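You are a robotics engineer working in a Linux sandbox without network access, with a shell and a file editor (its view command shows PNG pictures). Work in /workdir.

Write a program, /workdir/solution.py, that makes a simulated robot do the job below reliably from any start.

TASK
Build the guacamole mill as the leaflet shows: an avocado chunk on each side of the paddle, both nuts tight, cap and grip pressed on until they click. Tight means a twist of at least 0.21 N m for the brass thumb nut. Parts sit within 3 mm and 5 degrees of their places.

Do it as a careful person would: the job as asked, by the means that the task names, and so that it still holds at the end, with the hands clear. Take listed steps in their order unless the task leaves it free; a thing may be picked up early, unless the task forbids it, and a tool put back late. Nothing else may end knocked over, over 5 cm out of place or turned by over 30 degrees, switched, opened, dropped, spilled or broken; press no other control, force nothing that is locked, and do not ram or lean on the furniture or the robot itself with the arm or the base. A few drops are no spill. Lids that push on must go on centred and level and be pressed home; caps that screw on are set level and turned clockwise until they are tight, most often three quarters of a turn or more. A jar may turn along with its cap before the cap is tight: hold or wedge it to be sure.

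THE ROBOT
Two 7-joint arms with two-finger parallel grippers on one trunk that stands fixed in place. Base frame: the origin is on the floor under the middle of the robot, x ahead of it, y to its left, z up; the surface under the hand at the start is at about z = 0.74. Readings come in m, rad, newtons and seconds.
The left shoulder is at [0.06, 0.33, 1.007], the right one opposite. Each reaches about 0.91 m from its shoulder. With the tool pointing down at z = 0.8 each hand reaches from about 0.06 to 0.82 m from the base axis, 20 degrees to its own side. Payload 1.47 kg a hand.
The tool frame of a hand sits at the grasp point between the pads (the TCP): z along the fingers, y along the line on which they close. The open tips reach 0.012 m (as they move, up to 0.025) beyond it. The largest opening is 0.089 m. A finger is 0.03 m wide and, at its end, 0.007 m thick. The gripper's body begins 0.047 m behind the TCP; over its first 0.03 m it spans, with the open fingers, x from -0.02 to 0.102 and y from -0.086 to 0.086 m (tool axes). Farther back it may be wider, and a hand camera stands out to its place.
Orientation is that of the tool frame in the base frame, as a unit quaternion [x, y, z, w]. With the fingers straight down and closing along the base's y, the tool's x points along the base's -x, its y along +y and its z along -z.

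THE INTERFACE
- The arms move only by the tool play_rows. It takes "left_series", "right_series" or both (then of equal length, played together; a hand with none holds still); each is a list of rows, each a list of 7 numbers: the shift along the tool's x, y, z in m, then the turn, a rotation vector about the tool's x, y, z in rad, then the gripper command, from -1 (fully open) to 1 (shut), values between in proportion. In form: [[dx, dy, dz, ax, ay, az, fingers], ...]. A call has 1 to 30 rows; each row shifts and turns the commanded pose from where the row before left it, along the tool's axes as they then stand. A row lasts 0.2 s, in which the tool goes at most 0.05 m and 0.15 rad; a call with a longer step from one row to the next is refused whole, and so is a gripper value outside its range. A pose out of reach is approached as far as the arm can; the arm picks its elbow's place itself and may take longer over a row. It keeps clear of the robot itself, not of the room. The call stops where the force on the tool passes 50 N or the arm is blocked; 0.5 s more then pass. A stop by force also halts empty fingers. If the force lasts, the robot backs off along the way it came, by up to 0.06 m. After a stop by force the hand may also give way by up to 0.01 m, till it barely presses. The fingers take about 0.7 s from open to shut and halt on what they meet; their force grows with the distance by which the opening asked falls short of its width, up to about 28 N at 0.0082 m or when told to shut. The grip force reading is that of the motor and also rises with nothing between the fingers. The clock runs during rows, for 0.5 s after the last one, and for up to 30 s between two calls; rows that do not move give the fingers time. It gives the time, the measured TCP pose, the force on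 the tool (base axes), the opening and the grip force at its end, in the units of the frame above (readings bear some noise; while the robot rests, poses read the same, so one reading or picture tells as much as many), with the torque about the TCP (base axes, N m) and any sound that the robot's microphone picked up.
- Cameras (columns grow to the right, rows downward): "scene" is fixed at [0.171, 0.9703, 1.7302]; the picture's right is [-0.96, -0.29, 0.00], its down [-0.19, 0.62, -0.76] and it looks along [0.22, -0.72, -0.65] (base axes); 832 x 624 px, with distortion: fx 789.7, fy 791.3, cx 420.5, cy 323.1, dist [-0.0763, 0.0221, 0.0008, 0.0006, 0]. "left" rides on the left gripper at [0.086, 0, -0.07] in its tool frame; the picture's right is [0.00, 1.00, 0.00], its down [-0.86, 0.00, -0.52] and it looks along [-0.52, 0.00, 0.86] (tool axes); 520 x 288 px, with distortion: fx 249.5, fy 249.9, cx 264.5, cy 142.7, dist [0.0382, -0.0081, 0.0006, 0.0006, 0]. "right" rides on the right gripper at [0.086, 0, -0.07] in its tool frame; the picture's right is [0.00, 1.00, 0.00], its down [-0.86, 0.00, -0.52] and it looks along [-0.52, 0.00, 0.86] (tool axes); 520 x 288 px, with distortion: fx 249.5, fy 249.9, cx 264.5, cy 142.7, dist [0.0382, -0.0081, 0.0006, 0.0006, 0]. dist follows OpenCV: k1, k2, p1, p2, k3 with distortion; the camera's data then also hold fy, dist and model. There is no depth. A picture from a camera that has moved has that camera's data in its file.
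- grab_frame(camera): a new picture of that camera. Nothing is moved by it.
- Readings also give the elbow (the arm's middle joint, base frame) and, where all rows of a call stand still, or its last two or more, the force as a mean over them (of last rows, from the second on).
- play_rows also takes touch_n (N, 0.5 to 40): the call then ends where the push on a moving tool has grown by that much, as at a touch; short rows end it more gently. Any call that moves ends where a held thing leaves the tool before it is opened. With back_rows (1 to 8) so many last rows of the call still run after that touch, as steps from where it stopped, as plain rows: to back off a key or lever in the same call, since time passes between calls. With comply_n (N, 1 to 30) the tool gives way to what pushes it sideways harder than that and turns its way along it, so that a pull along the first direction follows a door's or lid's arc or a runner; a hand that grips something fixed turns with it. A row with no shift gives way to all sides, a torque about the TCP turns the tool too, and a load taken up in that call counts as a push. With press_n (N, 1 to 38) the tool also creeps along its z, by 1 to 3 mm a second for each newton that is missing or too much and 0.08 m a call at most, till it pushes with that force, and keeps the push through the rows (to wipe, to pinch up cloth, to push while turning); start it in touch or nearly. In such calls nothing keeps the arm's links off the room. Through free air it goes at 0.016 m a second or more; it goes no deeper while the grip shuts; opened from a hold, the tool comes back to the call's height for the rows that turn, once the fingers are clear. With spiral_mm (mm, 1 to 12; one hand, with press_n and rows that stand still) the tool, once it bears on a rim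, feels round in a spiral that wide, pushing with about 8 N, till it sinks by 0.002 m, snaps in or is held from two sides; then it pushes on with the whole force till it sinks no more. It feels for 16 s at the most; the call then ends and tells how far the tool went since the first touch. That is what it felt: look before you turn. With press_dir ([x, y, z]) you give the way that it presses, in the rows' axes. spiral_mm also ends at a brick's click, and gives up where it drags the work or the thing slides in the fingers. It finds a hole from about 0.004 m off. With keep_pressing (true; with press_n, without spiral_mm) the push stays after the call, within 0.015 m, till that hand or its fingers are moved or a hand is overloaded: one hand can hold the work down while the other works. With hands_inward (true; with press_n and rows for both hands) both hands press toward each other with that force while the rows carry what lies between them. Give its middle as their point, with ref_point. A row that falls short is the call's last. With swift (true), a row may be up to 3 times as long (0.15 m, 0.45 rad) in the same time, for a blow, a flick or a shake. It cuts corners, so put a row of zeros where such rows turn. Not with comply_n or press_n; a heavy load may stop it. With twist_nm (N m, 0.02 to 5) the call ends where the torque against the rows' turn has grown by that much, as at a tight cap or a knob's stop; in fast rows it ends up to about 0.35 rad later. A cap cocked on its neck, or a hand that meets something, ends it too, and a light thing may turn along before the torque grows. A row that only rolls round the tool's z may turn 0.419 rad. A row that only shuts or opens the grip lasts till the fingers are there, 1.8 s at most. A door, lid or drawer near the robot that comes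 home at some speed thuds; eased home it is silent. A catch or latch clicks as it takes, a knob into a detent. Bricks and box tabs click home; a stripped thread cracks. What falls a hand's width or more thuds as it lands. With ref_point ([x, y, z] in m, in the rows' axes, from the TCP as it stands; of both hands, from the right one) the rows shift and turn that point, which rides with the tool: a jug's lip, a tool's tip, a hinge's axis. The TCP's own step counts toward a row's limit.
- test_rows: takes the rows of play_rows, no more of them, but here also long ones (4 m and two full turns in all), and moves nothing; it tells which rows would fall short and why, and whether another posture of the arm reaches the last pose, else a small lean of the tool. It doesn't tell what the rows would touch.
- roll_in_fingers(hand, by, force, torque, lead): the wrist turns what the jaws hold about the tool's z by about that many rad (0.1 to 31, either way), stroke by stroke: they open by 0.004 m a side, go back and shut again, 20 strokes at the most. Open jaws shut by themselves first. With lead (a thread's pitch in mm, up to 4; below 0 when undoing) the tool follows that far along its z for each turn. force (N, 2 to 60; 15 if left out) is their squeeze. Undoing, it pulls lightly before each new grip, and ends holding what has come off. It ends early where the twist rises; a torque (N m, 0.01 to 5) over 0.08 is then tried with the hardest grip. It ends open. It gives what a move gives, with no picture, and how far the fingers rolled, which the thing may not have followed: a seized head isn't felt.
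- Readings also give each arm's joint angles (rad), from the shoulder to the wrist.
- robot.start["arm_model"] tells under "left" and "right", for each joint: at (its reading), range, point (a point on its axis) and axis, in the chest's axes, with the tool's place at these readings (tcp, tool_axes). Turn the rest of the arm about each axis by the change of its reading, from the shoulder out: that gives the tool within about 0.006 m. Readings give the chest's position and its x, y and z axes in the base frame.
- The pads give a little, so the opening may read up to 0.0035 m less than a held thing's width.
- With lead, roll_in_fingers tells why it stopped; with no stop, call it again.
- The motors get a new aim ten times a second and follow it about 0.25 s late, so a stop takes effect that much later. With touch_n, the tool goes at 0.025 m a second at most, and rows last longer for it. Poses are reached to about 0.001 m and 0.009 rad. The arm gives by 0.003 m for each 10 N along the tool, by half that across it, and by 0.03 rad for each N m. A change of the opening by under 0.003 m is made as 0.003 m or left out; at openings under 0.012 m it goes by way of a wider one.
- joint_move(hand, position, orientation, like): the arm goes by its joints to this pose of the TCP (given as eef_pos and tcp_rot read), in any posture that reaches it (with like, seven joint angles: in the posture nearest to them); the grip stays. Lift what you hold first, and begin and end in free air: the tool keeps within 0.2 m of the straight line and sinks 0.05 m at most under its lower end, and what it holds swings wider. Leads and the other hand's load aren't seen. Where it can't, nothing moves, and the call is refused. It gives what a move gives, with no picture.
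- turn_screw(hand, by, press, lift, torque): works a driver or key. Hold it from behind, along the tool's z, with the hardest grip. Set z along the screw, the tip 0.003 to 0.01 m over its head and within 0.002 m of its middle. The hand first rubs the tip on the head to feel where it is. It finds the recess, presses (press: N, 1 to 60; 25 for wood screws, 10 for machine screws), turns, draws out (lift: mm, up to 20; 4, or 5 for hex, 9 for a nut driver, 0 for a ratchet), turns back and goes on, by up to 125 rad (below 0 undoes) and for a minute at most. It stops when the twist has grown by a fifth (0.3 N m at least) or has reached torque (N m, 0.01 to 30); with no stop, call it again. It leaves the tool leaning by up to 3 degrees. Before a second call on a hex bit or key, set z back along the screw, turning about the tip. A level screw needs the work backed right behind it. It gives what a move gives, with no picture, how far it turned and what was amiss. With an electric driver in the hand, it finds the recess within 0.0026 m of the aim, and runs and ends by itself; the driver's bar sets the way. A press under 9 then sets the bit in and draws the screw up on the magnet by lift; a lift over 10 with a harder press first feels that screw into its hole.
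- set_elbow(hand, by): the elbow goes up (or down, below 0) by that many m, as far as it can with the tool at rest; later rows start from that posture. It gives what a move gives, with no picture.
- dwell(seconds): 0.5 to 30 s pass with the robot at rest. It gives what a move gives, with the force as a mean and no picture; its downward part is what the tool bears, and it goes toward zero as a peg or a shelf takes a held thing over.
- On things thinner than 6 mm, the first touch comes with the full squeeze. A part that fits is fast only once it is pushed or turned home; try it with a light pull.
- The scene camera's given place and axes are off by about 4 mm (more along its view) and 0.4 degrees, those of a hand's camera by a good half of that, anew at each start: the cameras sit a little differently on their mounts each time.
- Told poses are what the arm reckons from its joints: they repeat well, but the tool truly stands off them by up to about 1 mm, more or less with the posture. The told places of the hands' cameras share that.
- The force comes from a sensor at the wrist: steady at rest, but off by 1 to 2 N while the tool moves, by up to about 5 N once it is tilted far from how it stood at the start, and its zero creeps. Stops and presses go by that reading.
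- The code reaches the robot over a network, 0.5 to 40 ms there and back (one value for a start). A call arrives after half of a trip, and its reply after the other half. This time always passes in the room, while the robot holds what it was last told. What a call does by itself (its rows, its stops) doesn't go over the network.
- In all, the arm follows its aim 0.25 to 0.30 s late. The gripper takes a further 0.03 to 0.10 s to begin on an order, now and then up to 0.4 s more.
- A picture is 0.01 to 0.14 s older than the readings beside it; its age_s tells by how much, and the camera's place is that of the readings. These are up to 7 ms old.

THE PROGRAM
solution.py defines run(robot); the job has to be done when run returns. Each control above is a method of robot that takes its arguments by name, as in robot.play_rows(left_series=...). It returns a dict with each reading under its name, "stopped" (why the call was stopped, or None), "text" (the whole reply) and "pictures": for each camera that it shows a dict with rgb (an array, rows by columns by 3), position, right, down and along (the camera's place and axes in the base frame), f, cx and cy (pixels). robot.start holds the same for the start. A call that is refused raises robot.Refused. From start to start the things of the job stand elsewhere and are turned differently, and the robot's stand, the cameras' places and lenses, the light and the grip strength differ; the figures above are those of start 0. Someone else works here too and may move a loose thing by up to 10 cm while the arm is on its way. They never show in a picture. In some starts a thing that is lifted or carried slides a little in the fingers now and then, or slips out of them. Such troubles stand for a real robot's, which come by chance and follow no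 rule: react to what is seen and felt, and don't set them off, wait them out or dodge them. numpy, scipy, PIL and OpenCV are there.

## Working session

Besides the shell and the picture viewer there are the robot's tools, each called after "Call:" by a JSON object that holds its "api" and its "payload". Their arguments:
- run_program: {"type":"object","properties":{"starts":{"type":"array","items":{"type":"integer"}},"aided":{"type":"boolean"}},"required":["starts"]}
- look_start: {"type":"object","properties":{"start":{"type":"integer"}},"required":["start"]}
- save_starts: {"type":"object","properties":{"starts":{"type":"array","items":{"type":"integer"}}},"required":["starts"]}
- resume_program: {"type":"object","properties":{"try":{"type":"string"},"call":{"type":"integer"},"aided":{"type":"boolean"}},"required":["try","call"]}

Start 0 reads:
time: 0.0
left_eef_pos: [0.4629, 0.0074, 1.0821]
left_tcp_rot: [0.0, 1.0, 0.0, 0.001]
left_ft_force: [0.0, 0.0, 0.0]
left_ft_torque: [0.0, 0.0, 0.0]
left_width: 0.089
left_gripper_force: 0.1
left_joint angles: [0.464, 0.136, 0.234, 1.55, -0.033, 1.457, -2.443]
left_elbow: [0.1359, 0.2791, 1.2899]
right_eef_pos: [0.3723, -0.3633, 1.1041]
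right_tcp_rot: [-0.001, 1.0, -0.002, -0.001]
right_ft_force: [0.0, 0.0, 0.0]
right_ft_torque: [0.0, 0.0, 0.0]
right_width: 0.089
right_gripper_force: 0.1
right_joint angles: [-1.025, -0.717, 0.592, 2.128, 0.374, 1.635, 2.609]
right_elbow: [0.0021, -0.1781, 1.256]
chest position: [-0.0001, -0.0001, 1.007]
chest axes: [[1.0, 0.0, 0.0], [0.0, 1.0, 0.0], [0.0, 0.0, 1.0]]
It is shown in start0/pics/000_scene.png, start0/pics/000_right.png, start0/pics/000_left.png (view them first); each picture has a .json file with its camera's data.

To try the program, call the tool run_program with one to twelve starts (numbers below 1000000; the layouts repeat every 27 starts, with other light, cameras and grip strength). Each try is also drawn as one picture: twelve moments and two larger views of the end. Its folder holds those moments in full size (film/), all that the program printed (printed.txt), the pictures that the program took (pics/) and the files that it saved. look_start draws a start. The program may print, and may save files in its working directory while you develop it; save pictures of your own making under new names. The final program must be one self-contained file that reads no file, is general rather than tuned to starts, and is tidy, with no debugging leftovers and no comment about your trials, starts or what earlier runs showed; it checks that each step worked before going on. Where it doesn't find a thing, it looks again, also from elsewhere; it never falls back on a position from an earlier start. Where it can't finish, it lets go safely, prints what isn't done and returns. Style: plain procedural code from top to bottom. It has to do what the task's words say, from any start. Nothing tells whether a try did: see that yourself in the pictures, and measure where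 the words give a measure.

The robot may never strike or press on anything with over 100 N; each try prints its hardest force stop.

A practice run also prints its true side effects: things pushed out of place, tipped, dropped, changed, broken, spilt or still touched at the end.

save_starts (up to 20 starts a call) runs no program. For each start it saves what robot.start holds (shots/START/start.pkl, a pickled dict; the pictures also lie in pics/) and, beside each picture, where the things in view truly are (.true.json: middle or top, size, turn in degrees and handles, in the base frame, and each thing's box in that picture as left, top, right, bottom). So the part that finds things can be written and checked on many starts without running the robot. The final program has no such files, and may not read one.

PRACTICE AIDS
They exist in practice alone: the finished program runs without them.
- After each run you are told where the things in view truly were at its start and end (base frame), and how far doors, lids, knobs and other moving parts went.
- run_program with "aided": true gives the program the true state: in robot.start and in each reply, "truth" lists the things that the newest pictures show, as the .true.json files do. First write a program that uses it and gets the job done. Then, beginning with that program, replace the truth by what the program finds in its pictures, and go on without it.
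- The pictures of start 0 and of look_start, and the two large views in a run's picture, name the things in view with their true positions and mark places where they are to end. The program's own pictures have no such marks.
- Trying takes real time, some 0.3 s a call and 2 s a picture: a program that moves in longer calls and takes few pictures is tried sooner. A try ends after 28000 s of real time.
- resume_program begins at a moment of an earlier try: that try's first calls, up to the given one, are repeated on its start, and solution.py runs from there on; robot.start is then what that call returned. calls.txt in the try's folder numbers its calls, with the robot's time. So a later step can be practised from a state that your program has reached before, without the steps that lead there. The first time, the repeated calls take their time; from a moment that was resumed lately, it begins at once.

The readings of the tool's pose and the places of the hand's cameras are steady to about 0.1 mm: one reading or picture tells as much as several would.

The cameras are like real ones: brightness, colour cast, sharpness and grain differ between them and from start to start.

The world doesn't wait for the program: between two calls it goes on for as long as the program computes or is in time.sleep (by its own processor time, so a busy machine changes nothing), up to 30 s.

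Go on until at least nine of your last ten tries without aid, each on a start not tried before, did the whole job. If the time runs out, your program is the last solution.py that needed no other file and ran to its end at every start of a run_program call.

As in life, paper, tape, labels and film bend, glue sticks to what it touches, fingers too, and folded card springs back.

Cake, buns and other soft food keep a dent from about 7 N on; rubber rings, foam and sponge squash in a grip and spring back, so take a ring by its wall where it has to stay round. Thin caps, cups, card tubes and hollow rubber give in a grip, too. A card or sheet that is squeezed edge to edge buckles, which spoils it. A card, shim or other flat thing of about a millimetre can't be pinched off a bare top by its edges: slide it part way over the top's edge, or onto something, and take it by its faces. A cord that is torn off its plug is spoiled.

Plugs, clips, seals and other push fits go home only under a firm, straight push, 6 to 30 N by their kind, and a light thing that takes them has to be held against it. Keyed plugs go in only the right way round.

```bash
cd /workdir; ls -laR . | head -60; nproc; free -g; python3 -c "import numpy, scipy, cv2, PIL; print(numpy.__version__, scipy.__version__, cv2.__version__, PIL.__version__)"
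```

```text
.:
total 16
drwxr-xr-x  4 agent agent 4096 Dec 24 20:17 .
drwxr-xr-x 22 root  root  4096 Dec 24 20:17 ..
drwxr-xr-x  2 agent agent 4096 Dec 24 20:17 pics
drwxr-xr-x  3 agent agent 4096 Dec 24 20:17 start0

./pics:
total 8
drwxr-xr-x 2 agent agent 4096 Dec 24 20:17 .
drwxr-xr-x 4 agent agent 4096 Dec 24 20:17 ..

./start0:
total 12
drwxr-xr-x 3 agent agent 4096 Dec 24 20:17 .
drwxr-xr-x 4 agent agent 4096 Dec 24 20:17 ..
drwxr-xr-x 2 agent agent 4096 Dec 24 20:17 pics

./start0/pics:
total 1076
drwxr-xr-x 2 agent agent   4096 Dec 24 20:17 .
drwxr-xr-x 3 agent agent   4096 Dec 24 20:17 ..
-rw-r--r-- 1 agent agent    274 Jan  1  1970 000_left.json
-rw-r--r-- 1 agent agent 223343 Jan  1  1970 000_left.png
-rw-r--r-- 1 agent agent    276 Jan  1  1970 000_right.json
-rw-r--r-- 1 agent agent 214208 Jan  1  1970 000_right.png
-rw-r--r-- 1 agent agent    275 Jan  1  1970 000_scene.json
-rw-r--r-- 1 agent agent 636310 Jan  1  1970 000_scene.png
2
               total        used        free      shared  buff/cache   available
Mem:               3           0           3           0           0           3
Swap:              0           0           0
2.3.5 1.16.1 4.12.0 12.3.0
```

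View /workdir/start0/pics/000_scene.png

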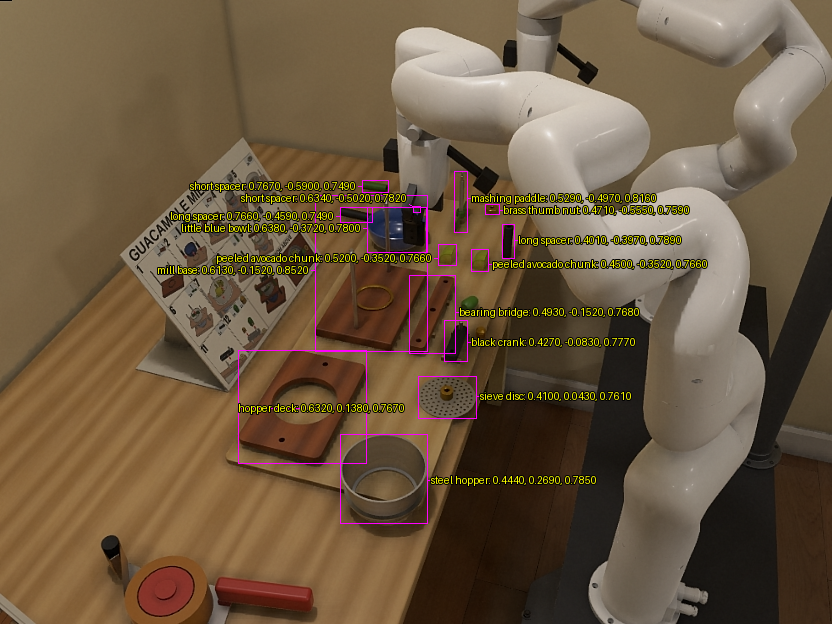

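View /workdir/start0/pics/000_left.png

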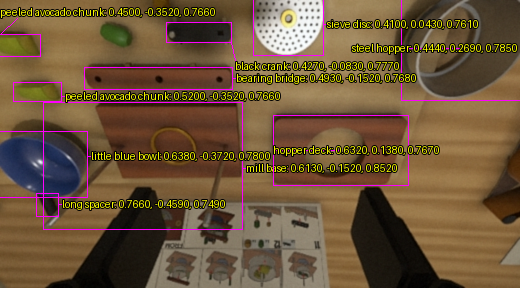

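View /workdir/start0/pics/000_right.png

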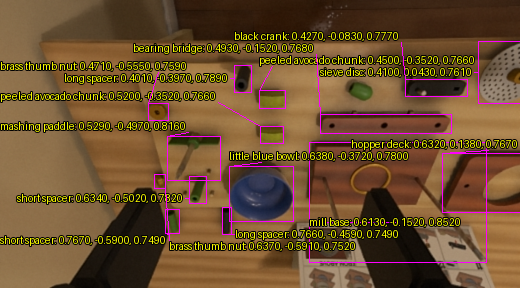

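Call:
{"api": "save_starts", "payload": {"starts": [0,1,2,3,4,5,6,7,8,9,10,11,12,13,14,15,16,17,18,19]}}

```text
shots/0: start.pkl, pics/000_scene.true.json, pics/000_right.true.json, pics/000_left.true.json
shots/1: start.pkl, pics/000_scene.true.json, pics/000_right.true.json, pics/000_left.true.json
shots/2: start.pkl, pics/000_scene.true.json, pics/000_right.true.json, pics/000_left.true.json
shots/3: start.pkl, pics/000_scene.true.json, pics/000_right.true.json, pics/000_left.true.json
shots/4: start.pkl, pics/000_scene.true.json, pics/000_right.true.json, pics/000_left.true.json
shots/5: start.pkl, pics/000_scene.true.json, pics/000_right.true.json, pics/000_left.true.json
shots/6: start.pkl, pics/000_scene.true.json, pics/000_right.true.json, pics/000_left.true.json
shots/7: start.pkl, pics/000_scene.true.json, pics/000_right.true.json, pics/000_left.true.json
shots/8: start.pkl, pics/000_scene.true.json, pics/000_right.true.json, pics/000_left.true.json
shots/9: start.pkl, pics/000_scene.true.json, pics/000_right.true.json, pics/000_left.true.json
shots/10: start.pkl, pics/000_scene.true.json, pics/000_right.true.json, pics/000_left.true.json
shots/11: start.pkl, pics/000_scene.true.json, pics/000_right.true.json, pics/000_left.true.json
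shots/12: start.pkl, pics/000_scene.true.json, pics/000_right.true.json, pics/000_left.true.json
shots/13: start.pkl, pics/000_scene.true.json, pics/000_right.true.json, pics/000_left.true.json
shots/14: start.pkl, pics/000_scene.true.json, pics/000_right.true.json, pics/000_left.true.json
shots/15: start.pkl, pics/000_scene.true.json, pics/000_right.true.json, pics/000_left.true.json
shots/16: start.pkl, pics/000_scene.true.json, pics/000_right.true.json, pics/000_left.true.json
shots/17: start.pkl, pics/000_scene.true.json, pics/000_right.true.json, pics/000_left.true.json
shots/18: start.pkl, pics/000_scene.true.json, pics/000_right.true.json, pics/000_left.true.json
shots/19: start.pkl, pics/000_scene.true.json, pics/000_right.true.json, pics/000_left.true.json
```

```bash
cd /workdir; cat start0/pics/*.json; ls -R shots | head -30
```

```text
{"position": [0.3769, 0.0077, 1.1519], "right": [0.0013, 1.0, -0.0012], "down": [0.8558, -0.0005, 0.5174], "along": [0.5174, -0.0017, -0.8558], "f": 249.5, "cx": 264.5, "cy": 142.7, "fy": 249.9, "dist": [0.0382, -0.0081, 0.0006, 0.0006, 0], "model": "radial", "age_s": 0.04}{"position": [0.2867, -0.3629, 1.1741], "right": [-0.0011, 1.0, -0.0057], "down": [0.8568, 0.0039, 0.5157], "along": [0.5157, -0.0043, -0.8568], "f": 249.5, "cx": 264.5, "cy": 142.7, "fy": 249.9, "dist": [0.0382, -0.0081, 0.0006, 0.0006, 0], "model": "radial", "age_s": 0.034}{"position": [0.171, 0.9703, 1.7302], "right": [-0.9559, -0.2938, 0.0], "down": [-0.1916, 0.6235, -0.758], "along": [0.2227, -0.7245, -0.6523], "f": 789.7, "cx": 420.5, "cy": 323.1, "fy": 791.3, "dist": [-0.0763, 0.0221, 0.0008, 0.0006, 0], "model": "radial", "age_s": 0.035}shots:
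0
1
10
11
12
13
14
15
16
17
18
19
2
3
4
5
6
7
8
9

shots/0:
pics
start.pkl

shots/0/pics:
000_left.json
000_left.png
000_left.true.json
```

Call:
{"api": "save_starts", "payload": {"starts": [20,21,22,23,24,25,26,27,28,29,30,31,32,33,34,35,36,37,38,39]}}

```text
shots/20: start.pkl, pics/000_scene.true.json, pics/000_right.true.json, pics/000_left.true.json
shots/21: start.pkl, pics/000_scene.true.json, pics/000_right.true.json, pics/000_left.true.json
shots/22: start.pkl, pics/000_scene.true.json, pics/000_right.true.json, pics/000_left.true.json
shots/23: start.pkl, pics/000_scene.true.json, pics/000_right.true.json, pics/000_left.true.json
shots/24: start.pkl, pics/000_scene.true.json, pics/000_right.true.json, pics/000_left.true.json
shots/25: start.pkl, pics/000_scene.true.json, pics/000_right.true.json, pics/000_left.true.json
shots/26: start.pkl, pics/000_scene.true.json, pics/000_right.true.json, pics/000_left.true.json
shots/27: start.pkl, pics/000_scene.true.json, pics/000_right.true.json, pics/000_left.true.json
shots/28: start.pkl, pics/000_scene.true.json, pics/000_right.true.json, pics/000_left.true.json
shots/29: start.pkl, pics/000_scene.true.json, pics/000_right.true.json, pics/000_left.true.json
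shots/30: start.pkl, pics/000_scene.true.json, pics/000_right.true.json, pics/000_left.true.json
shots/31: start.pkl, pics/000_scene.true.json, pics/000_right.true.json, pics/000_left.true.json
shots/32: start.pkl, pics/000_scene.true.json, pics/000_right.true.json, pics/000_left.true.json
shots/33: start.pkl, pics/000_scene.true.json, pics/000_right.true.json, pics/000_left.true.json
shots/34: start.pkl, pics/000_scene.true.json, pics/000_right.true.json, pics/000_left.true.json
shots/35: start.pkl, pics/000_scene.true.json, pics/000_right.true.json, pics/000_left.true.json
shots/36: start.pkl, pics/000_scene.true.json, pics/000_right.true.json, pics/000_left.true.json
shots/37: start.pkl, pics/000_scene.true.json, pics/000_right.true.json, pics/000_left.true.json
shots/38: start.pkl, pics/000_scene.true.json, pics/000_right.true.json, pics/000_left.true.json
shots/39: start.pkl, pics/000_scene.true.json, pics/000_right.true.json, pics/000_left.true.json
```

```bash
cd /workdir; ls shots/0/pics; cat shots/0/pics/000_scene.true.json; echo; cat shots/0/pics/000_right.true.json; echo; python3 -c "
import pickle
s=pickle.load(open('shots/0/start.pkl','rb'))
for k,v in s.items():
    if k=='pictures':
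        for c,p in v.items(): print(c,{a:(b if a!='rgb' else b.shape) for a,b in p.items()})
    else: print(k,repr(v))
"
```

```text
000_left.json
000_left.png
000_left.true.json
000_right.json
000_right.png
000_right.true.json
000_scene.json
000_scene.png
000_scene.true.json
{"time_s": 0.0, "things": [{"name": "mill base", "centre": [0.613, -0.152, 0.852], "size": [0.23, 0.15, 0.199], "yaw": -90.0, "tilt": 0, "foot_top_z": [0.752, 0.951], "box": [315, 195, 427, 351]}, {"name": "little blue bowl", "centre": [0.638, -0.372, 0.78], "size": [0.126, 0.123, 0.056], "yaw": -90.0, "tilt": 0, "foot_top_z": [0.752, 0.808], "box": [367, 207, 426, 252]}, {"name": "long spacer", "centre": [0.766, -0.459, 0.749], "size": [0.02, 0.02, 0.075], "yaw": -95.0, "tilt": 90, "foot_top_z": [0.736, 0.762], "box": [340, 207, 372, 222]}, {"name": "short spacer", "centre": [0.767, -0.59, 0.749], "size": [0.02, 0.02, 0.06], "yaw": 89.0, "tilt": 90, "foot_top_z": [0.736, 0.762], "box": [362, 180, 388, 192]}, {"name": "long spacer", "centre": [0.401, -0.397, 0.789], "size": [0.02, 0.02, 0.075], "yaw": -180.0, "tilt": 0, "foot_top_z": [0.752, 0.827], "box": [502, 224, 514, 258]}, {"name": "short spacer", "centre": [0.634, -0.502, 0.782], "size": [0.02, 0.02, 0.06], "yaw": 100.0, "tilt": 0, "foot_top_z": [0.752, 0.812], "box": [413, 206, 420, 212]}, {"name": "hopper deck", "centre": [0.632, 0.138, 0.767], "size": [0.224, 0.144, 0.012], "yaw": -90.0, "tilt": 0, "foot_top_z": [0.761, 0.773], "box": [238, 350, 366, 463]}, {"name": "steel hopper", "centre": [0.444, 0.269, 0.785], "size": [0.128, 0.128, 0.066], "yaw": -15.0, "tilt": 0, "foot_top_z": [0.752, 0.818], "box": [340, 434, 427, 523]}, {"name": "sieve disc", "centre": [0.41, 0.043, 0.761], "size": [0.1, 0.1, 0.019], "yaw": 150.0, "tilt": 0, "foot_top_z":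 [0.752, 0.771], "box": [418, 376, 476, 418]}, {"name": "mashing paddle", "centre": [0.529, -0.497, 0.816], "size": [0.094, 0.022, 0.128], "yaw": -90.0, "tilt": 0, "foot_top_z": [0.752, 0.88], "box": [454, 171, 467, 232]}, {"name": "peeled avocado chunk", "centre": [0.52, -0.352, 0.766], "size": [0.042, 0.029, 0.029], "yaw": -90.0, "tilt": 0, "foot_top_z": [0.752, 0.781], "box": [438, 244, 456, 265]}, {"name": "peeled avocado chunk", "centre": [0.45, -0.352, 0.766], "size": [0.042, 0.029, 0.029], "yaw": -90.0, "tilt": 0, "foot_top_z": [0.752, 0.781], "box": [471, 249, 488, 271]}, {"name": "bearing bridge", "centre": [0.493, -0.152, 0.768], "size": [0.22, 0.03, 0.014], "yaw": -90.0, "tilt": 0, "foot_top_z": [0.761, 0.775], "box": [409, 275, 455, 353]}, {"name": "black crank", "centre": [0.427, -0.083, 0.777], "size": [0.088, 0.024, 0.032], "yaw": -90.0, "tilt": 0, "foot_top_z": [0.761, 0.793], "box": [444, 320, 467, 361]}, {"name": "brass thumb nut", "centre": [0.637, -0.591, 0.752], "size": [0.03, 0.03, 0.014], "yaw": -41.0, "tilt": 50, "foot_top_z": [0.732, 0.773]}, {"name": "brass thumb nut", "centre": [0.471, -0.555, 0.759], "size": [0.03, 0.03, 0.014], "yaw": 18.0, "tilt": 0, "foot_top_z": [0.752, 0.766], "box": [485, 204, 499, 214]}]}
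{"time_s": 0.0, "things": [{"name": "mill base", "centre": [0.613, -0.152, 0.852], "size": [0.23, 0.15, 0.199], "yaw": -90.0, "tilt": 0, "foot_top_z": [0.752, 0.951], "box": [309, 142, 486, 262]}, {"name": "little blue bowl", "centre": [0.638, -0.372, 0.78], "size": [0.126, 0.123, 0.056], "yaw": -90.0, "tilt": 0, "foot_top_z": [0.752, 0.808], "box": [229, 166, 293, 221]}, {"name": "long spacer", "centre": [0.766, -0.459, 0.749], "size": [0.02, 0.02, 0.075], "yaw": -95.0, "tilt": 90, "foot_top_z": [0.736, 0.762], "box": [222, 207, 231, 234]}, {"name": "short spacer", "centre": [0.767, -0.59, 0.749], "size": [0.02, 0.02, 0.06], "yaw": 89.0, "tilt": 90, "foot_top_z": [0.736, 0.762], "box": [165, 209, 179, 233]}, {"name": "long spacer", "centre": [0.401, -0.397, 0.789], "size": [0.02, 0.02, 0.075], "yaw": -180.0, "tilt": 0, "foot_top_z": [0.752, 0.827], "box": [234, 65, 251, 92]}, {"name": "short spacer", "centre": [0.634, -0.502, 0.782], "size": [0.02, 0.02, 0.06], "yaw": 100.0, "tilt": 0, "foot_top_z": [0.752, 0.812], "box": [189, 176, 206, 203]}, {"name": "hopper deck", "centre": [0.632, 0.138, 0.767], "size": [0.224, 0.144, 0.012], "yaw": -90.0, "tilt": 0, "foot_top_z": [0.761, 0.773], "box": [442, 153, 534, 212]}, {"name": "steel hopper", "centre": [0.444, 0.269, 0.785], "size": [0.128, 0.128, 0.066], "yaw": -15.0, "tilt": 0, "foot_top_z": [0.752, 0.818]}, {"name": "sieve disc", "centre": [0.41, 0.043, 0.761], "size": [0.1, 0.1, 0.019], "yaw": 150.0, "tilt": 0, "foot_top_z": [0.752, 0.771], "box": [478, 41, 534, 103]}, {"name": "mashing paddle", "centre": [0.529, -0.497, 0.816], "size": [0.094, 0.022, 0.128], "yaw": -90.0, "tilt": 0, "foot_top_z": [0.752, 0.88], "box": [167, 136, 220, 180]}, {"name": "peeled avocado chunk", "centre": [0.52, -0.352, 0.766], "size": [0.042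, 0.029, 0.029], "yaw": -90.0, "tilt": 0, "foot_top_z": [0.752, 0.781], "box": [260, 126, 283, 143]}, {"name": "peeled avocado chunk", "centre": [0.45, -0.352, 0.766], "size": [0.042, 0.029, 0.029], "yaw": -90.0, "tilt": 0, "foot_top_z": [0.752, 0.781], "box": [259, 90, 285, 108]}, {"name": "bearing bridge", "centre": [0.493, -0.152, 0.768], "size": [0.22, 0.03, 0.014], "yaw": -90.0, "tilt": 0, "foot_top_z": [0.761, 0.775], "box": [320, 114, 451, 133]}, {"name": "black crank", "centre": [0.427, -0.083, 0.777], "size": [0.088, 0.024, 0.032], "yaw": -90.0, "tilt": 0, "foot_top_z": [0.761, 0.793], "box": [405, 79, 467, 96]}, {"name": "brass thumb nut", "centre": [0.637, -0.591, 0.752], "size": [0.03, 0.03, 0.014], "yaw": -41.0, "tilt": 50, "foot_top_z": [0.732, 0.773], "box": [154, 174, 165, 188]}, {"name": "brass thumb nut", "centre": [0.471, -0.555, 0.759], "size": [0.03, 0.03, 0.014], "yaw": 18.0, "tilt": 0, "foot_top_z": [0.752, 0.766], "box": [148, 103, 168, 120]}]}
stopped None
text 'time: 0.0\nleft_eef_pos: [0.4629, 0.0074, 1.0821]\nleft_tcp_rot: [0.0, 1.0, 0.0, 0.001]\nleft_ft_force: [0.0, 0.0, 0.0]\nleft_ft_torque: [0.0, 0.0, 0.0]\nleft_width: 0.089\nleft_gripper_force: 0.1\nleft_joint angles: [0.464, 0.136, 0.234, 1.55, -0.033, 1.457, -2.443]\nleft_elbow: [0.1359, 0.2791, 1.2899]\nright_eef_pos: [0.3723, -0.3633, 1.1041]\nright_tcp_rot: [-0.001, 1.0, -0.002, -0.001]\nright_ft_force: [0.0, 0.0, 0.0]\nright_ft_torque: [0.0, 0.0, 0.0]\nright_width: 0.089\nright_gripper_force: 0.1\nright_joint angles: [-1.025, -0.717, 0.592, 2.128, 0.374, 1.635, 2.609]\nright_elbow: [0.0021, -0.1781, 1.256]\nchest position: [-0.0001, -0.0001, 1.007]\nchest axes: [[1.0, 0.0, 0.0], [0.0, 1.0, 0.0], [0.0, 0.0, 1.0]]'
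time 0.0
left_eef_pos [0.4629, 0.0074, 1.0821]
left_tcp_rot [0.0, 1.0, 0.0, 0.001]
left_ft_force [0.0, 0.0, 0.0]
left_ft_torque [0.0, 0.0, 0.0]
left_width 0.089
left_gripper_force 0.1
left_joint angles [0.464, 0.136, 0.234, 1.55, -0.033, 1.457, -2.443]
left_elbow [0.1359, 0.2791, 1.2899]
right_eef_pos [0.3723, -0.3633, 1.1041]
right_tcp_rot [-0.001, 1.0, -0.002, -0.001]
right_ft_force [0.0, 0.0, 0.0]
right_ft_torque [0.0, 0.0, 0.0]
right_width 0.089
right_gripper_force 0.1
right_joint angles [-1.025, -0.717, 0.592, 2.128, 0.374, 1.635, 2.609]
right_elbow [0.0021, -0.1781, 1.256]
chest position [-0.0001, -0.0001, 1.007]
chest axes [[1.0, 0.0, 0.0], [0.0, 1.0, 0.0], [0.0, 0.0, 1.0]]
scene {'position': array([0.171 , 0.9703, 1.7302]), 'right': array([-0.9559, -0.2938,  0.    ]), 'down': array([-0.1916,  0.6235, -0.758 ]), 'along': array([ 0.2227, -0.7245, -0.6523]), 'f': 789.7, 'cx': 420.5, 'cy': 323.1, 'fy': 791.3, 'dist': array([-0.0763,  0.0221,  0.0008,  0.0006,  0.    ]), 'model': 'radial', 'age_s': 0.035, 'rgb': (624, 832, 3)}
right {'position': array([ 0.2867, -0.3629,  1.1741]), 'right': array([-0.0011,  1.    , -0.0057]), 'down': array([0.8568, 0.0039, 0.5157]), 'along': array([ 0.5157, -0.0043, -0.8568]), 'f': 249.5, 'cx': 264.5, 'cy': 142.7, 'fy': 249.9, 'dist': array([ 0.0382, -0.0081,  0.0006,  0.0006,  0.    ]), 'model': 'radial', 'age_s': 0.034, 'rgb': (288, 520, 3)}
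left {'position': array([0.3769, 0.0077, 1.1519]), 'right': array([ 0.0013,  1.    , -0.0012]), 'down': array([ 8.558e-01, -5.000e-04,  5.174e-01]), 'along': array([ 0.5174, -0.0017, -0.8558]), 'f': 249.5, 'cx': 264.5, 'cy': 142.7, 'fy': 249.9, 'dist': array([ 0.0382, -0.0081,  0.0006,  0.0006,  0.    ]), 'model': 'radial', 'age_s': 0.04, 'rgb': (288, 520, 3)}
arm_model {'left': {'at': [0.46338, 0.13666, 0.23353, 1.55038, -0.03299, 1.4577, -2.44294], 'range': [[-3.05433, 3.05433], [-2.02458, 2.05949], [-3.05433, 3.05433], [-0.05236, 3.15905], [-3.05433, 3.05433], [-1.65806, 3.10669], [-3.05433, 3.05433]], 'point': [[0.06, 0.33, 0.0], [0.06, 0.33, 0.0], [0.0957, 0.3122, 0.2903], [0.1355, 0.2787, 0.2833], [0.4044, 0.0561, 0.3219], [0.4044, 0.0561, 0.3219], [0.4627, 0.0073, 0.2249]], 'axis': [[0.0, 0.0, -1.0], [0.447, 0.8945, 0.0], [-0.1218, 0.0609, -0.9907], [0.64, 0.7678, -0.0315], [-0.761, 0.639, 0.1122], [0.6431, 0.7658, 0.0012], [-0.0012, -0.0005, 1.0]], 'slides': [False, False, False, False, False, False, False], 'tcp': [0.4629, 0.0074, 0.0751], 'tool_axes': [[-1.0, -0.0001, -0.0012], [-0.0001, 1.0, 0.0005], [0.0012, 0.0005, -1.0]]}, 'right': {'at': [-1.02468, -0.71803, 0.59132, 2.12703, 0.37298, 1.63607, 2.60892], 'range': [[-3.05433, 3.05433], [-2.02458, 2.05949], [-3.05433, 3.05433], [-0.05236, 3.15905], [-3.05433, 3.05433], [-1.65806, 3.10669], [-3.05433, 3.05433]], 'point': [[0.06, -0.33, 0.0], [0.06, -0.33, 0.0], [-0.0401, -0.1653, 0.2207], [0.0019, -0.1781, 0.2493], [0.307, -0.324, 0.3439], [0.307, -0.324, 0.3439], [0.3725, -0.3628, 0.247]], 'axis': [[0.0, 0.0, 1.0], [0.8546, 0.5193, 0.0], [-0.3417, 0.5622, 0.7531], [0.4914, 0.7899, -0.3668], [0.8608, -0.5047, 0.0662], [0.506, 0.8625, -0.0035], [-0.001, -0.0035, -1.0]], 'slides': [False, False, False, False, False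, False, False], 'tcp': [0.3724, -0.3633, 0.0972], 'tool_axes': [[-1.0, -0.0022, 0.001], [-0.0022, 1.0, -0.0035], [-0.001, -0.0035, -1.0]]}}
```

View /workdir/shots/0/pics/000_scene.png

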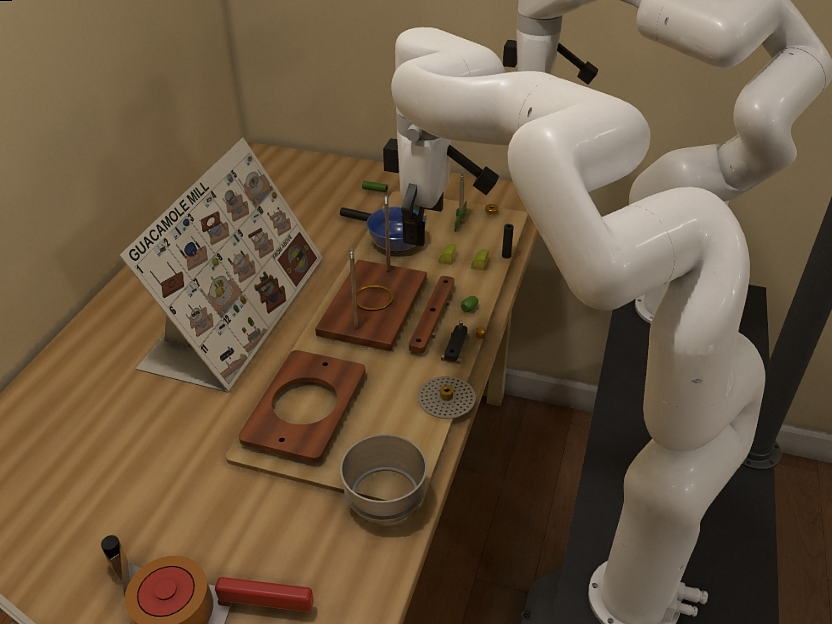

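```bash
cd /workdir; cat > dump.py <<'E'
import json,sys,glob,pickle
for s in map(int,sys.argv[1:]):
    seen={}
    for c in ['scene','left','right']:
        for t in json.load(open(f'shots/{s}/pics/000_{c}.true.json'))['things']:
            seen[(t['name'],tuple(t['centre']))]=t
    st=pickle.load(open(f'shots/{s}/start.pkl','rb'))
    print('== start',s, st['left_eef_pos'], st['right_eef_pos'], st['chest position'], st['pictures']['scene']['position'])
    for k,t in sorted(seen.items()):
        print('  %-22s'%t['name'],t['centre'],t['size'],t['yaw'],t['tilt'],t['foot_top_z'],{a:b for a,b in t.items() if a not in('name','centre','size','yaw','tilt','foot_top_z','box')})
E
python3 dump.py 1 2 3 4 5 6 27
python3 -c "
from PIL import Image
W=Image.new('RGB',(832*2,624*2))
for i,s in enumerate([1,2,3,4]):
    W.paste(Image.open(f'shots/{s}/pics/000_scene.png'),(832*(i%2),624*(i//2)))
W.save('m.png')"
```

```text
== start 1 [0.3825, 0.0834, 1.0743] [0.427, -0.321, 1.027] [0.0002, -0.0001, 1.007] [0.2625 0.7132 1.3741]
  bearing bridge         [0.444, -0.04, 0.768] [0.22, 0.03, 0.014] -91.0 0 [0.761, 0.775] {}
  black crank            [0.38, 0.029, 0.777] [0.088, 0.024, 0.032] -91.0 0 [0.761, 0.793] {}
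  brass thumb nut        [0.326, -0.333, 0.752] [0.03, 0.03, 0.014] 25.0 52 [0.733, 0.771] {}
  brass thumb nut        [0.558, -0.404, 0.759] [0.03, 0.03, 0.014] -177.0 0 [0.752, 0.766] {}
  hopper deck            [0.587, 0.248, 0.767] [0.224, 0.144, 0.012] -91.0 0 [0.761, 0.773] {}
  little blue bowl       [0.586, -0.262, 0.78] [0.126, 0.123, 0.056] -91.0 0 [0.752, 0.808] {}
  long spacer            [0.439, -0.461, 0.789] [0.02, 0.02, 0.075] -133.0 0 [0.752, 0.827] {}
  long spacer            [0.652, -0.375, 0.789] [0.02, 0.02, 0.075] 166.0 0 [0.752, 0.827] {}
  mashing paddle         [0.474, -0.386, 0.816] [0.094, 0.022, 0.128] -91.0 0 [0.752, 0.88] {}
  mill base              [0.564, -0.042, 0.852] [0.23, 0.15, 0.199] -91.0 0 [0.752, 0.951] {}
  peeled avocado chunk   [0.398, -0.24, 0.766] [0.042, 0.029, 0.029] -91.0 0 [0.752, 0.781] {}
  peeled avocado chunk   [0.468, -0.241, 0.766] [0.042, 0.029, 0.029] -91.0 0 [0.752, 0.781] {}
  short spacer           [0.38, -0.291, 0.782] [0.02, 0.02, 0.06] -165.0 0 [0.752, 0.812] {}
  short spacer           [0.481, -0.309, 0.782] [0.02, 0.02, 0.06] -48.0 0 [0.752, 0.812] {}
  sieve disc             [0.416, 0.165, 0.761] [0.1, 0.1, 0.019] -91.0 0 [0.752, 0.771] {}
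  steel hopper           [0.418, 0.31, 0.785] [0.128, 0.128, 0.066] -91.0 0 [0.752, 0.818] {}
== start 2 [0.4195, 0.1949, 1.0399] [0.4263, -0.1804, 1.057] [0.0, 0.0, 1.0069] [0.1745 0.7278 1.4742]
  bearing bridge         [0.395, 0.0, 0.768] [0.22, 0.03, 0.014] -90.0 0 [0.761, 0.775] {}
  black crank            [0.33, 0.069, 0.777] [0.088, 0.024, 0.032] -90.0 0 [0.761, 0.793] {}
  brass thumb nut        [0.381, -0.396, 0.759] [0.03, 0.03, 0.014] -23.0 0 [0.752, 0.766] {}
  brass thumb nut        [0.567, -0.349, 0.759] [0.03, 0.03, 0.014] -42.0 0 [0.752, 0.766] {}
  hopper deck            [0.535, 0.29, 0.767] [0.224, 0.144, 0.012] -90.0 0 [0.761, 0.773] {}
  little blue bowl       [0.54, -0.22, 0.78] [0.126, 0.123, 0.056] -90.0 0 [0.752, 0.808] {}
  long spacer            [0.642, -0.238, 0.777] [0.02, 0.02, 0.075] -129.0 0 [0.74, 0.815] {}
  long spacer            [0.671, -0.417, 0.749] [0.02, 0.02, 0.075] -86.0 90 [0.736, 0.762] {}
  mashing paddle         [0.43, -0.345, 0.816] [0.094, 0.022, 0.128] -90.0 0 [0.752, 0.88] {}
  mill base              [0.515, 0.0, 0.852] [0.23, 0.15, 0.199] -90.0 0 [0.752, 0.951] {}
  peeled avocado chunk   [0.352, -0.2, 0.766] [0.042, 0.029, 0.029] -90.0 0 [0.752, 0.781] {}
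  peeled avocado chunk   [0.422, -0.2, 0.766] [0.042, 0.029, 0.029] -90.0 0 [0.752, 0.781] {}
  short spacer           [0.306, -0.198, 0.782] [0.02, 0.02, 0.06] -137.0 0 [0.752, 0.812] {}
  short spacer           [0.585, -0.476, 0.749] [0.02, 0.02, 0.06] 0.0 90 [0.736, 0.762] {}
  sieve disc             [0.365, 0.205, 0.761] [0.1, 0.1, 0.019] -90.0 0 [0.752, 0.771] {}
  steel hopper           [0.365, 0.35, 0.785] [0.128, 0.128, 0.066] -90.0 0 [0.752, 0.818] {}
== start 3 [0.3888, 0.0519, 1.0547] [0.4675, -0.3223, 1.0074] [-0.0001, 0.0001, 1.0069] [ 0.1119 -0.0264  1.8793]
  bearing bridge         [0.445, -0.05, 0.768] [0.22, 0.03, 0.014] -90.0 0 [0.761, 0.775] {}
  black crank            [0.38, 0.019, 0.777] [0.088, 0.024, 0.032] -90.0 0 [0.761, 0.793] {}
  brass thumb nut        [0.343, -0.45, 0.759] [0.03, 0.03, 0.014] 127.0 0 [0.752, 0.766] {}
  brass thumb nut        [0.382, -0.333, 0.759] [0.03, 0.03, 0.014] -168.0 0 [0.752, 0.766] {}
  hopper deck            [0.585, 0.24, 0.767] [0.224, 0.144, 0.012] -90.0 0 [0.761, 0.773] {}
  little blue bowl       [0.699, -0.348, 0.774] [0.126, 0.123, 0.056] -82.0 13 [0.731, 0.817] {}
  long spacer            [0.397, -0.519, 0.749] [0.02, 0.02, 0.075] -1.0 90 [0.736, 0.762] {}
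  long spacer            [0.681, -0.235, 0.777] [0.02, 0.02, 0.075] 132.0 0 [0.74, 0.815] {}
  mashing paddle         [0.48, -0.395, 0.816] [0.094, 0.022, 0.128] -90.0 0 [0.752, 0.88] {}
  mill base              [0.565, -0.05, 0.852] [0.23, 0.15, 0.199] -90.0 0 [0.752, 0.951] {}
  peeled avocado chunk   [0.402, -0.25, 0.766] [0.042, 0.029, 0.029] -90.0 0 [0.752, 0.781] {}
  peeled avocado chunk   [0.472, -0.25, 0.766] [0.042, 0.029, 0.029] -90.0 0 [0.752, 0.781] {}
  short spacer           [0.466, -0.468, 0.782] [0.02, 0.02, 0.06] -174.0 0 [0.752, 0.812] {}
  short spacer           [0.609, -0.528, 0.749] [0.02, 0.02, 0.06] -176.0 90 [0.736, 0.762] {}
  sieve disc             [0.373, 0.156, 0.761] [0.1, 0.1, 0.019] 152.0 0 [0.752, 0.771] {}
  steel hopper           [0.426, 0.369, 0.785] [0.128, 0.128, 0.066] -5.0 0 [0.752, 0.818] {}
== start 4 [0.4482, 0.1156, 1.0538] [0.4087, -0.2168, 1.0625] [0.0001, -0.0, 1.0069] [0.057  0.7867 1.4565]
  bearing bridge         [0.345, 0.0, 0.768] [0.22, 0.03, 0.014] -90.0 0 [0.761, 0.775] {}
  black crank            [0.28, 0.069, 0.777] [0.088, 0.024, 0.032] -90.0 0 [0.761, 0.793] {}
  brass thumb nut        [0.253, -0.279, 0.759] [0.03, 0.03, 0.014] -150.0 0 [0.752, 0.766] {}
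  brass thumb nut        [0.444, -0.405, 0.759] [0.03, 0.03, 0.014] -118.0 0 [0.752, 0.766] {}
  hopper deck            [0.485, 0.29, 0.767] [0.224, 0.144, 0.012] -90.0 0 [0.761, 0.773] {}
  little blue bowl       [0.499, -0.225, 0.78] [0.126, 0.123, 0.056] 171.0 0 [0.752, 0.808] {}
  long spacer            [0.315, -0.42, 0.789] [0.02, 0.02, 0.075] 37.0 0 [0.752, 0.827] {}
  long spacer            [0.608, -0.086, 0.755] [0.02, 0.02, 0.075] 77.0 85 [0.739, 0.772] {}
  mashing paddle         [0.38, -0.345, 0.816] [0.094, 0.022, 0.128] -90.0 0 [0.752, 0.88] {}
  mill base              [0.465, 0.0, 0.852] [0.23, 0.15, 0.199] -90.0 0 [0.752, 0.951] {}
  peeled avocado chunk   [0.302, -0.2, 0.766] [0.042, 0.029, 0.029] -90.0 0 [0.752, 0.781] {}
  peeled avocado chunk   [0.372, -0.2, 0.766] [0.042, 0.029, 0.029] -90.0 0 [0.752, 0.781] {}
  short spacer           [0.517, -0.473, 0.749] [0.02, 0.02, 0.06] -177.0 90 [0.736, 0.762] {}
  short spacer           [0.562, -0.345, 0.782] [0.02, 0.02, 0.06] -66.0 0 [0.752, 0.812] {}
  sieve disc             [0.282, 0.202, 0.761] [0.1, 0.1, 0.019] -104.0 0 [0.752, 0.771] {}
  steel hopper           [0.282, 0.384, 0.785] [0.128, 0.128, 0.066] 52.0 0 [0.752, 0.818] {}
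== start 5 [0.3871, 0.0575, 1.0818] [0.3604, -0.2909, 1.0937] [0.0, 0.0, 1.0071] [0.0096 1.0312 1.5939]
  bearing bridge         [0.345, -0.05, 0.768] [0.22, 0.03, 0.014] -90.0 0 [0.761, 0.775] {}
  black crank            [0.28, 0.019, 0.777] [0.088, 0.024, 0.032] -90.0 0 [0.761, 0.793] {}
  brass thumb nut        [0.269, -0.491, 0.75] [0.03, 0.03, 0.014] -100.0 30 [0.734, 0.765] {}
  brass thumb nut        [0.426, -0.406, 0.759] [0.03, 0.03, 0.014] -110.0 0 [0.752, 0.766] {}
  hopper deck            [0.485, 0.24, 0.767] [0.224, 0.144, 0.012] -90.0 0 [0.761, 0.773] {}
  little blue bowl       [0.49, -0.27, 0.78] [0.126, 0.123, 0.056] -90.0 0 [0.752, 0.808] {}
  long spacer            [0.338, -0.321, 0.789] [0.02, 0.02, 0.075] 77.0 0 [0.752, 0.827] {}
  long spacer            [0.58, -0.362, 0.777] [0.02, 0.02, 0.075] -94.0 0 [0.74, 0.815] {}
  mashing paddle         [0.38, -0.395, 0.816] [0.094, 0.022, 0.128] -90.0 0 [0.752, 0.88] {}
  mill base              [0.465, -0.05, 0.852] [0.23, 0.15, 0.199] -90.0 0 [0.752, 0.951] {}
  peeled avocado chunk   [0.302, -0.25, 0.766] [0.042, 0.029, 0.029] -90.0 0 [0.752, 0.781] {}
  peeled avocado chunk   [0.372, -0.25, 0.766] [0.042, 0.029, 0.029] -90.0 0 [0.752, 0.781] {}
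  short spacer           [0.247, -0.24, 0.782] [0.02, 0.02, 0.06] -133.0 0 [0.752, 0.812] {}
  short spacer           [0.415, -0.47, 0.782] [0.02, 0.02, 0.06] -26.0 0 [0.752, 0.812] {}
  sieve disc             [0.315, 0.155, 0.761] [0.1, 0.1, 0.019] -90.0 0 [0.752, 0.771] {}
  steel hopper           [0.284, 0.344, 0.785] [0.128, 0.128, 0.066] 158.0 0 [0.752, 0.818] {}
== start 6 [0.463, -0.0098, 1.0668] [0.4007, -0.4623, 1.0374] [-0.0001, 0.0001, 1.0069] [ 0.1731 -0.1981  1.8989]
  bearing bridge         [0.339, -0.151, 0.768] [0.22, 0.03, 0.014] -91.0 0 [0.761, 0.775] {}
  black crank            [0.275, -0.082, 0.777] [0.088, 0.024, 0.032] -91.0 0 [0.761, 0.793] {}
  brass thumb nut        [0.325, -0.44, 0.759] [0.03, 0.03, 0.014] -111.0 0 [0.752, 0.766] {}
  brass thumb nut        [0.444, -0.582, 0.759] [0.03, 0.03, 0.014] -123.0 0 [0.752, 0.766] {}
  hopper deck            [0.482, 0.137, 0.767] [0.224, 0.144, 0.012] -91.0 0 [0.761, 0.773] {}
  little blue bowl       [0.481, -0.373, 0.78] [0.126, 0.123, 0.056] -91.0 0 [0.752, 0.808] {}
  long spacer            [0.511, -0.498, 0.789] [0.02, 0.02, 0.075] 63.0 0 [0.752, 0.827] {}
  long spacer            [0.578, -0.222, 0.777] [0.02, 0.02, 0.075] -138.0 0 [0.74, 0.815] {}
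  mashing paddle         [0.37, -0.497, 0.816] [0.094, 0.022, 0.128] -91.0 0 [0.752, 0.88] {}
  mill base              [0.459, -0.153, 0.852] [0.23, 0.15, 0.199] -91.0 0 [0.752, 0.951] {}
  peeled avocado chunk   [0.293, -0.351, 0.766] [0.042, 0.029, 0.029] -91.0 0 [0.752, 0.781] {}
  peeled avocado chunk   [0.363, -0.352, 0.766] [0.042, 0.029, 0.029] -91.0 0 [0.752, 0.781] {}
  short spacer           [0.323, -0.511, 0.782] [0.02, 0.02, 0.06] -170.0 0 [0.752, 0.812] {}
  short spacer           [0.38, -0.57, 0.782] [0.02, 0.02, 0.06] 115.0 0 [0.752, 0.812] {}
  sieve disc             [0.256, 0.058, 0.761] [0.1, 0.1, 0.019] 97.0 0 [0.752, 0.771] {}
  steel hopper           [0.305, 0.263, 0.785] [0.128, 0.128, 0.066] 130.0 0 [0.752, 0.818] {}
== start 27 [0.463, 0.0124, 1.0858] [0.4894, -0.3754, 1.0206] [0.0, -0.0, 1.0068] [0.2912 0.127  1.9272]
  bearing bridge         [0.493, -0.152, 0.768] [0.22, 0.03, 0.014] -90.0 0 [0.761, 0.775] {}
  black crank            [0.427, -0.083, 0.777] [0.088, 0.024, 0.032] -90.0 0 [0.761, 0.793] {}
  brass thumb nut        [0.471, -0.555, 0.759] [0.03, 0.03, 0.014] 18.0 0 [0.752, 0.766] {}
  brass thumb nut        [0.637, -0.591, 0.752] [0.03, 0.03, 0.014] -41.0 50 [0.732, 0.773] {}
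  hopper deck            [0.632, 0.138, 0.767] [0.224, 0.144, 0.012] -90.0 0 [0.761, 0.773] {}
  little blue bowl       [0.638, -0.372, 0.78] [0.126, 0.123, 0.056] -90.0 0 [0.752, 0.808] {}
  long spacer            [0.401, -0.397, 0.789] [0.02, 0.02, 0.075] -180.0 0 [0.752, 0.827] {}
  long spacer            [0.766, -0.459, 0.749] [0.02, 0.02, 0.075] -95.0 90 [0.736, 0.762] {}
  mashing paddle         [0.529, -0.497, 0.816] [0.094, 0.022, 0.128] -90.0 0 [0.752, 0.88] {}
  mill base              [0.613, -0.152, 0.852] [0.23, 0.15, 0.199] -90.0 0 [0.752, 0.951] {}
  peeled avocado chunk   [0.45, -0.352, 0.766] [0.042, 0.029, 0.029] -90.0 0 [0.752, 0.781] {}
  peeled avocado chunk   [0.52, -0.352, 0.766] [0.042, 0.029, 0.029] -90.0 0 [0.752, 0.781] {}
  short spacer           [0.634, -0.502, 0.782] [0.02, 0.02, 0.06] 100.0 0 [0.752, 0.812] {}
  short spacer           [0.767, -0.59, 0.749] [0.02, 0.02, 0.06] 89.0 90 [0.736, 0.762] {}
  sieve disc             [0.41, 0.043, 0.761] [0.1, 0.1, 0.019] 150.0 0 [0.752, 0.771] {}
  steel hopper           [0.444, 0.269, 0.785] [0.128, 0.128, 0.066] -15.0 0 [0.752, 0.818] {}
```

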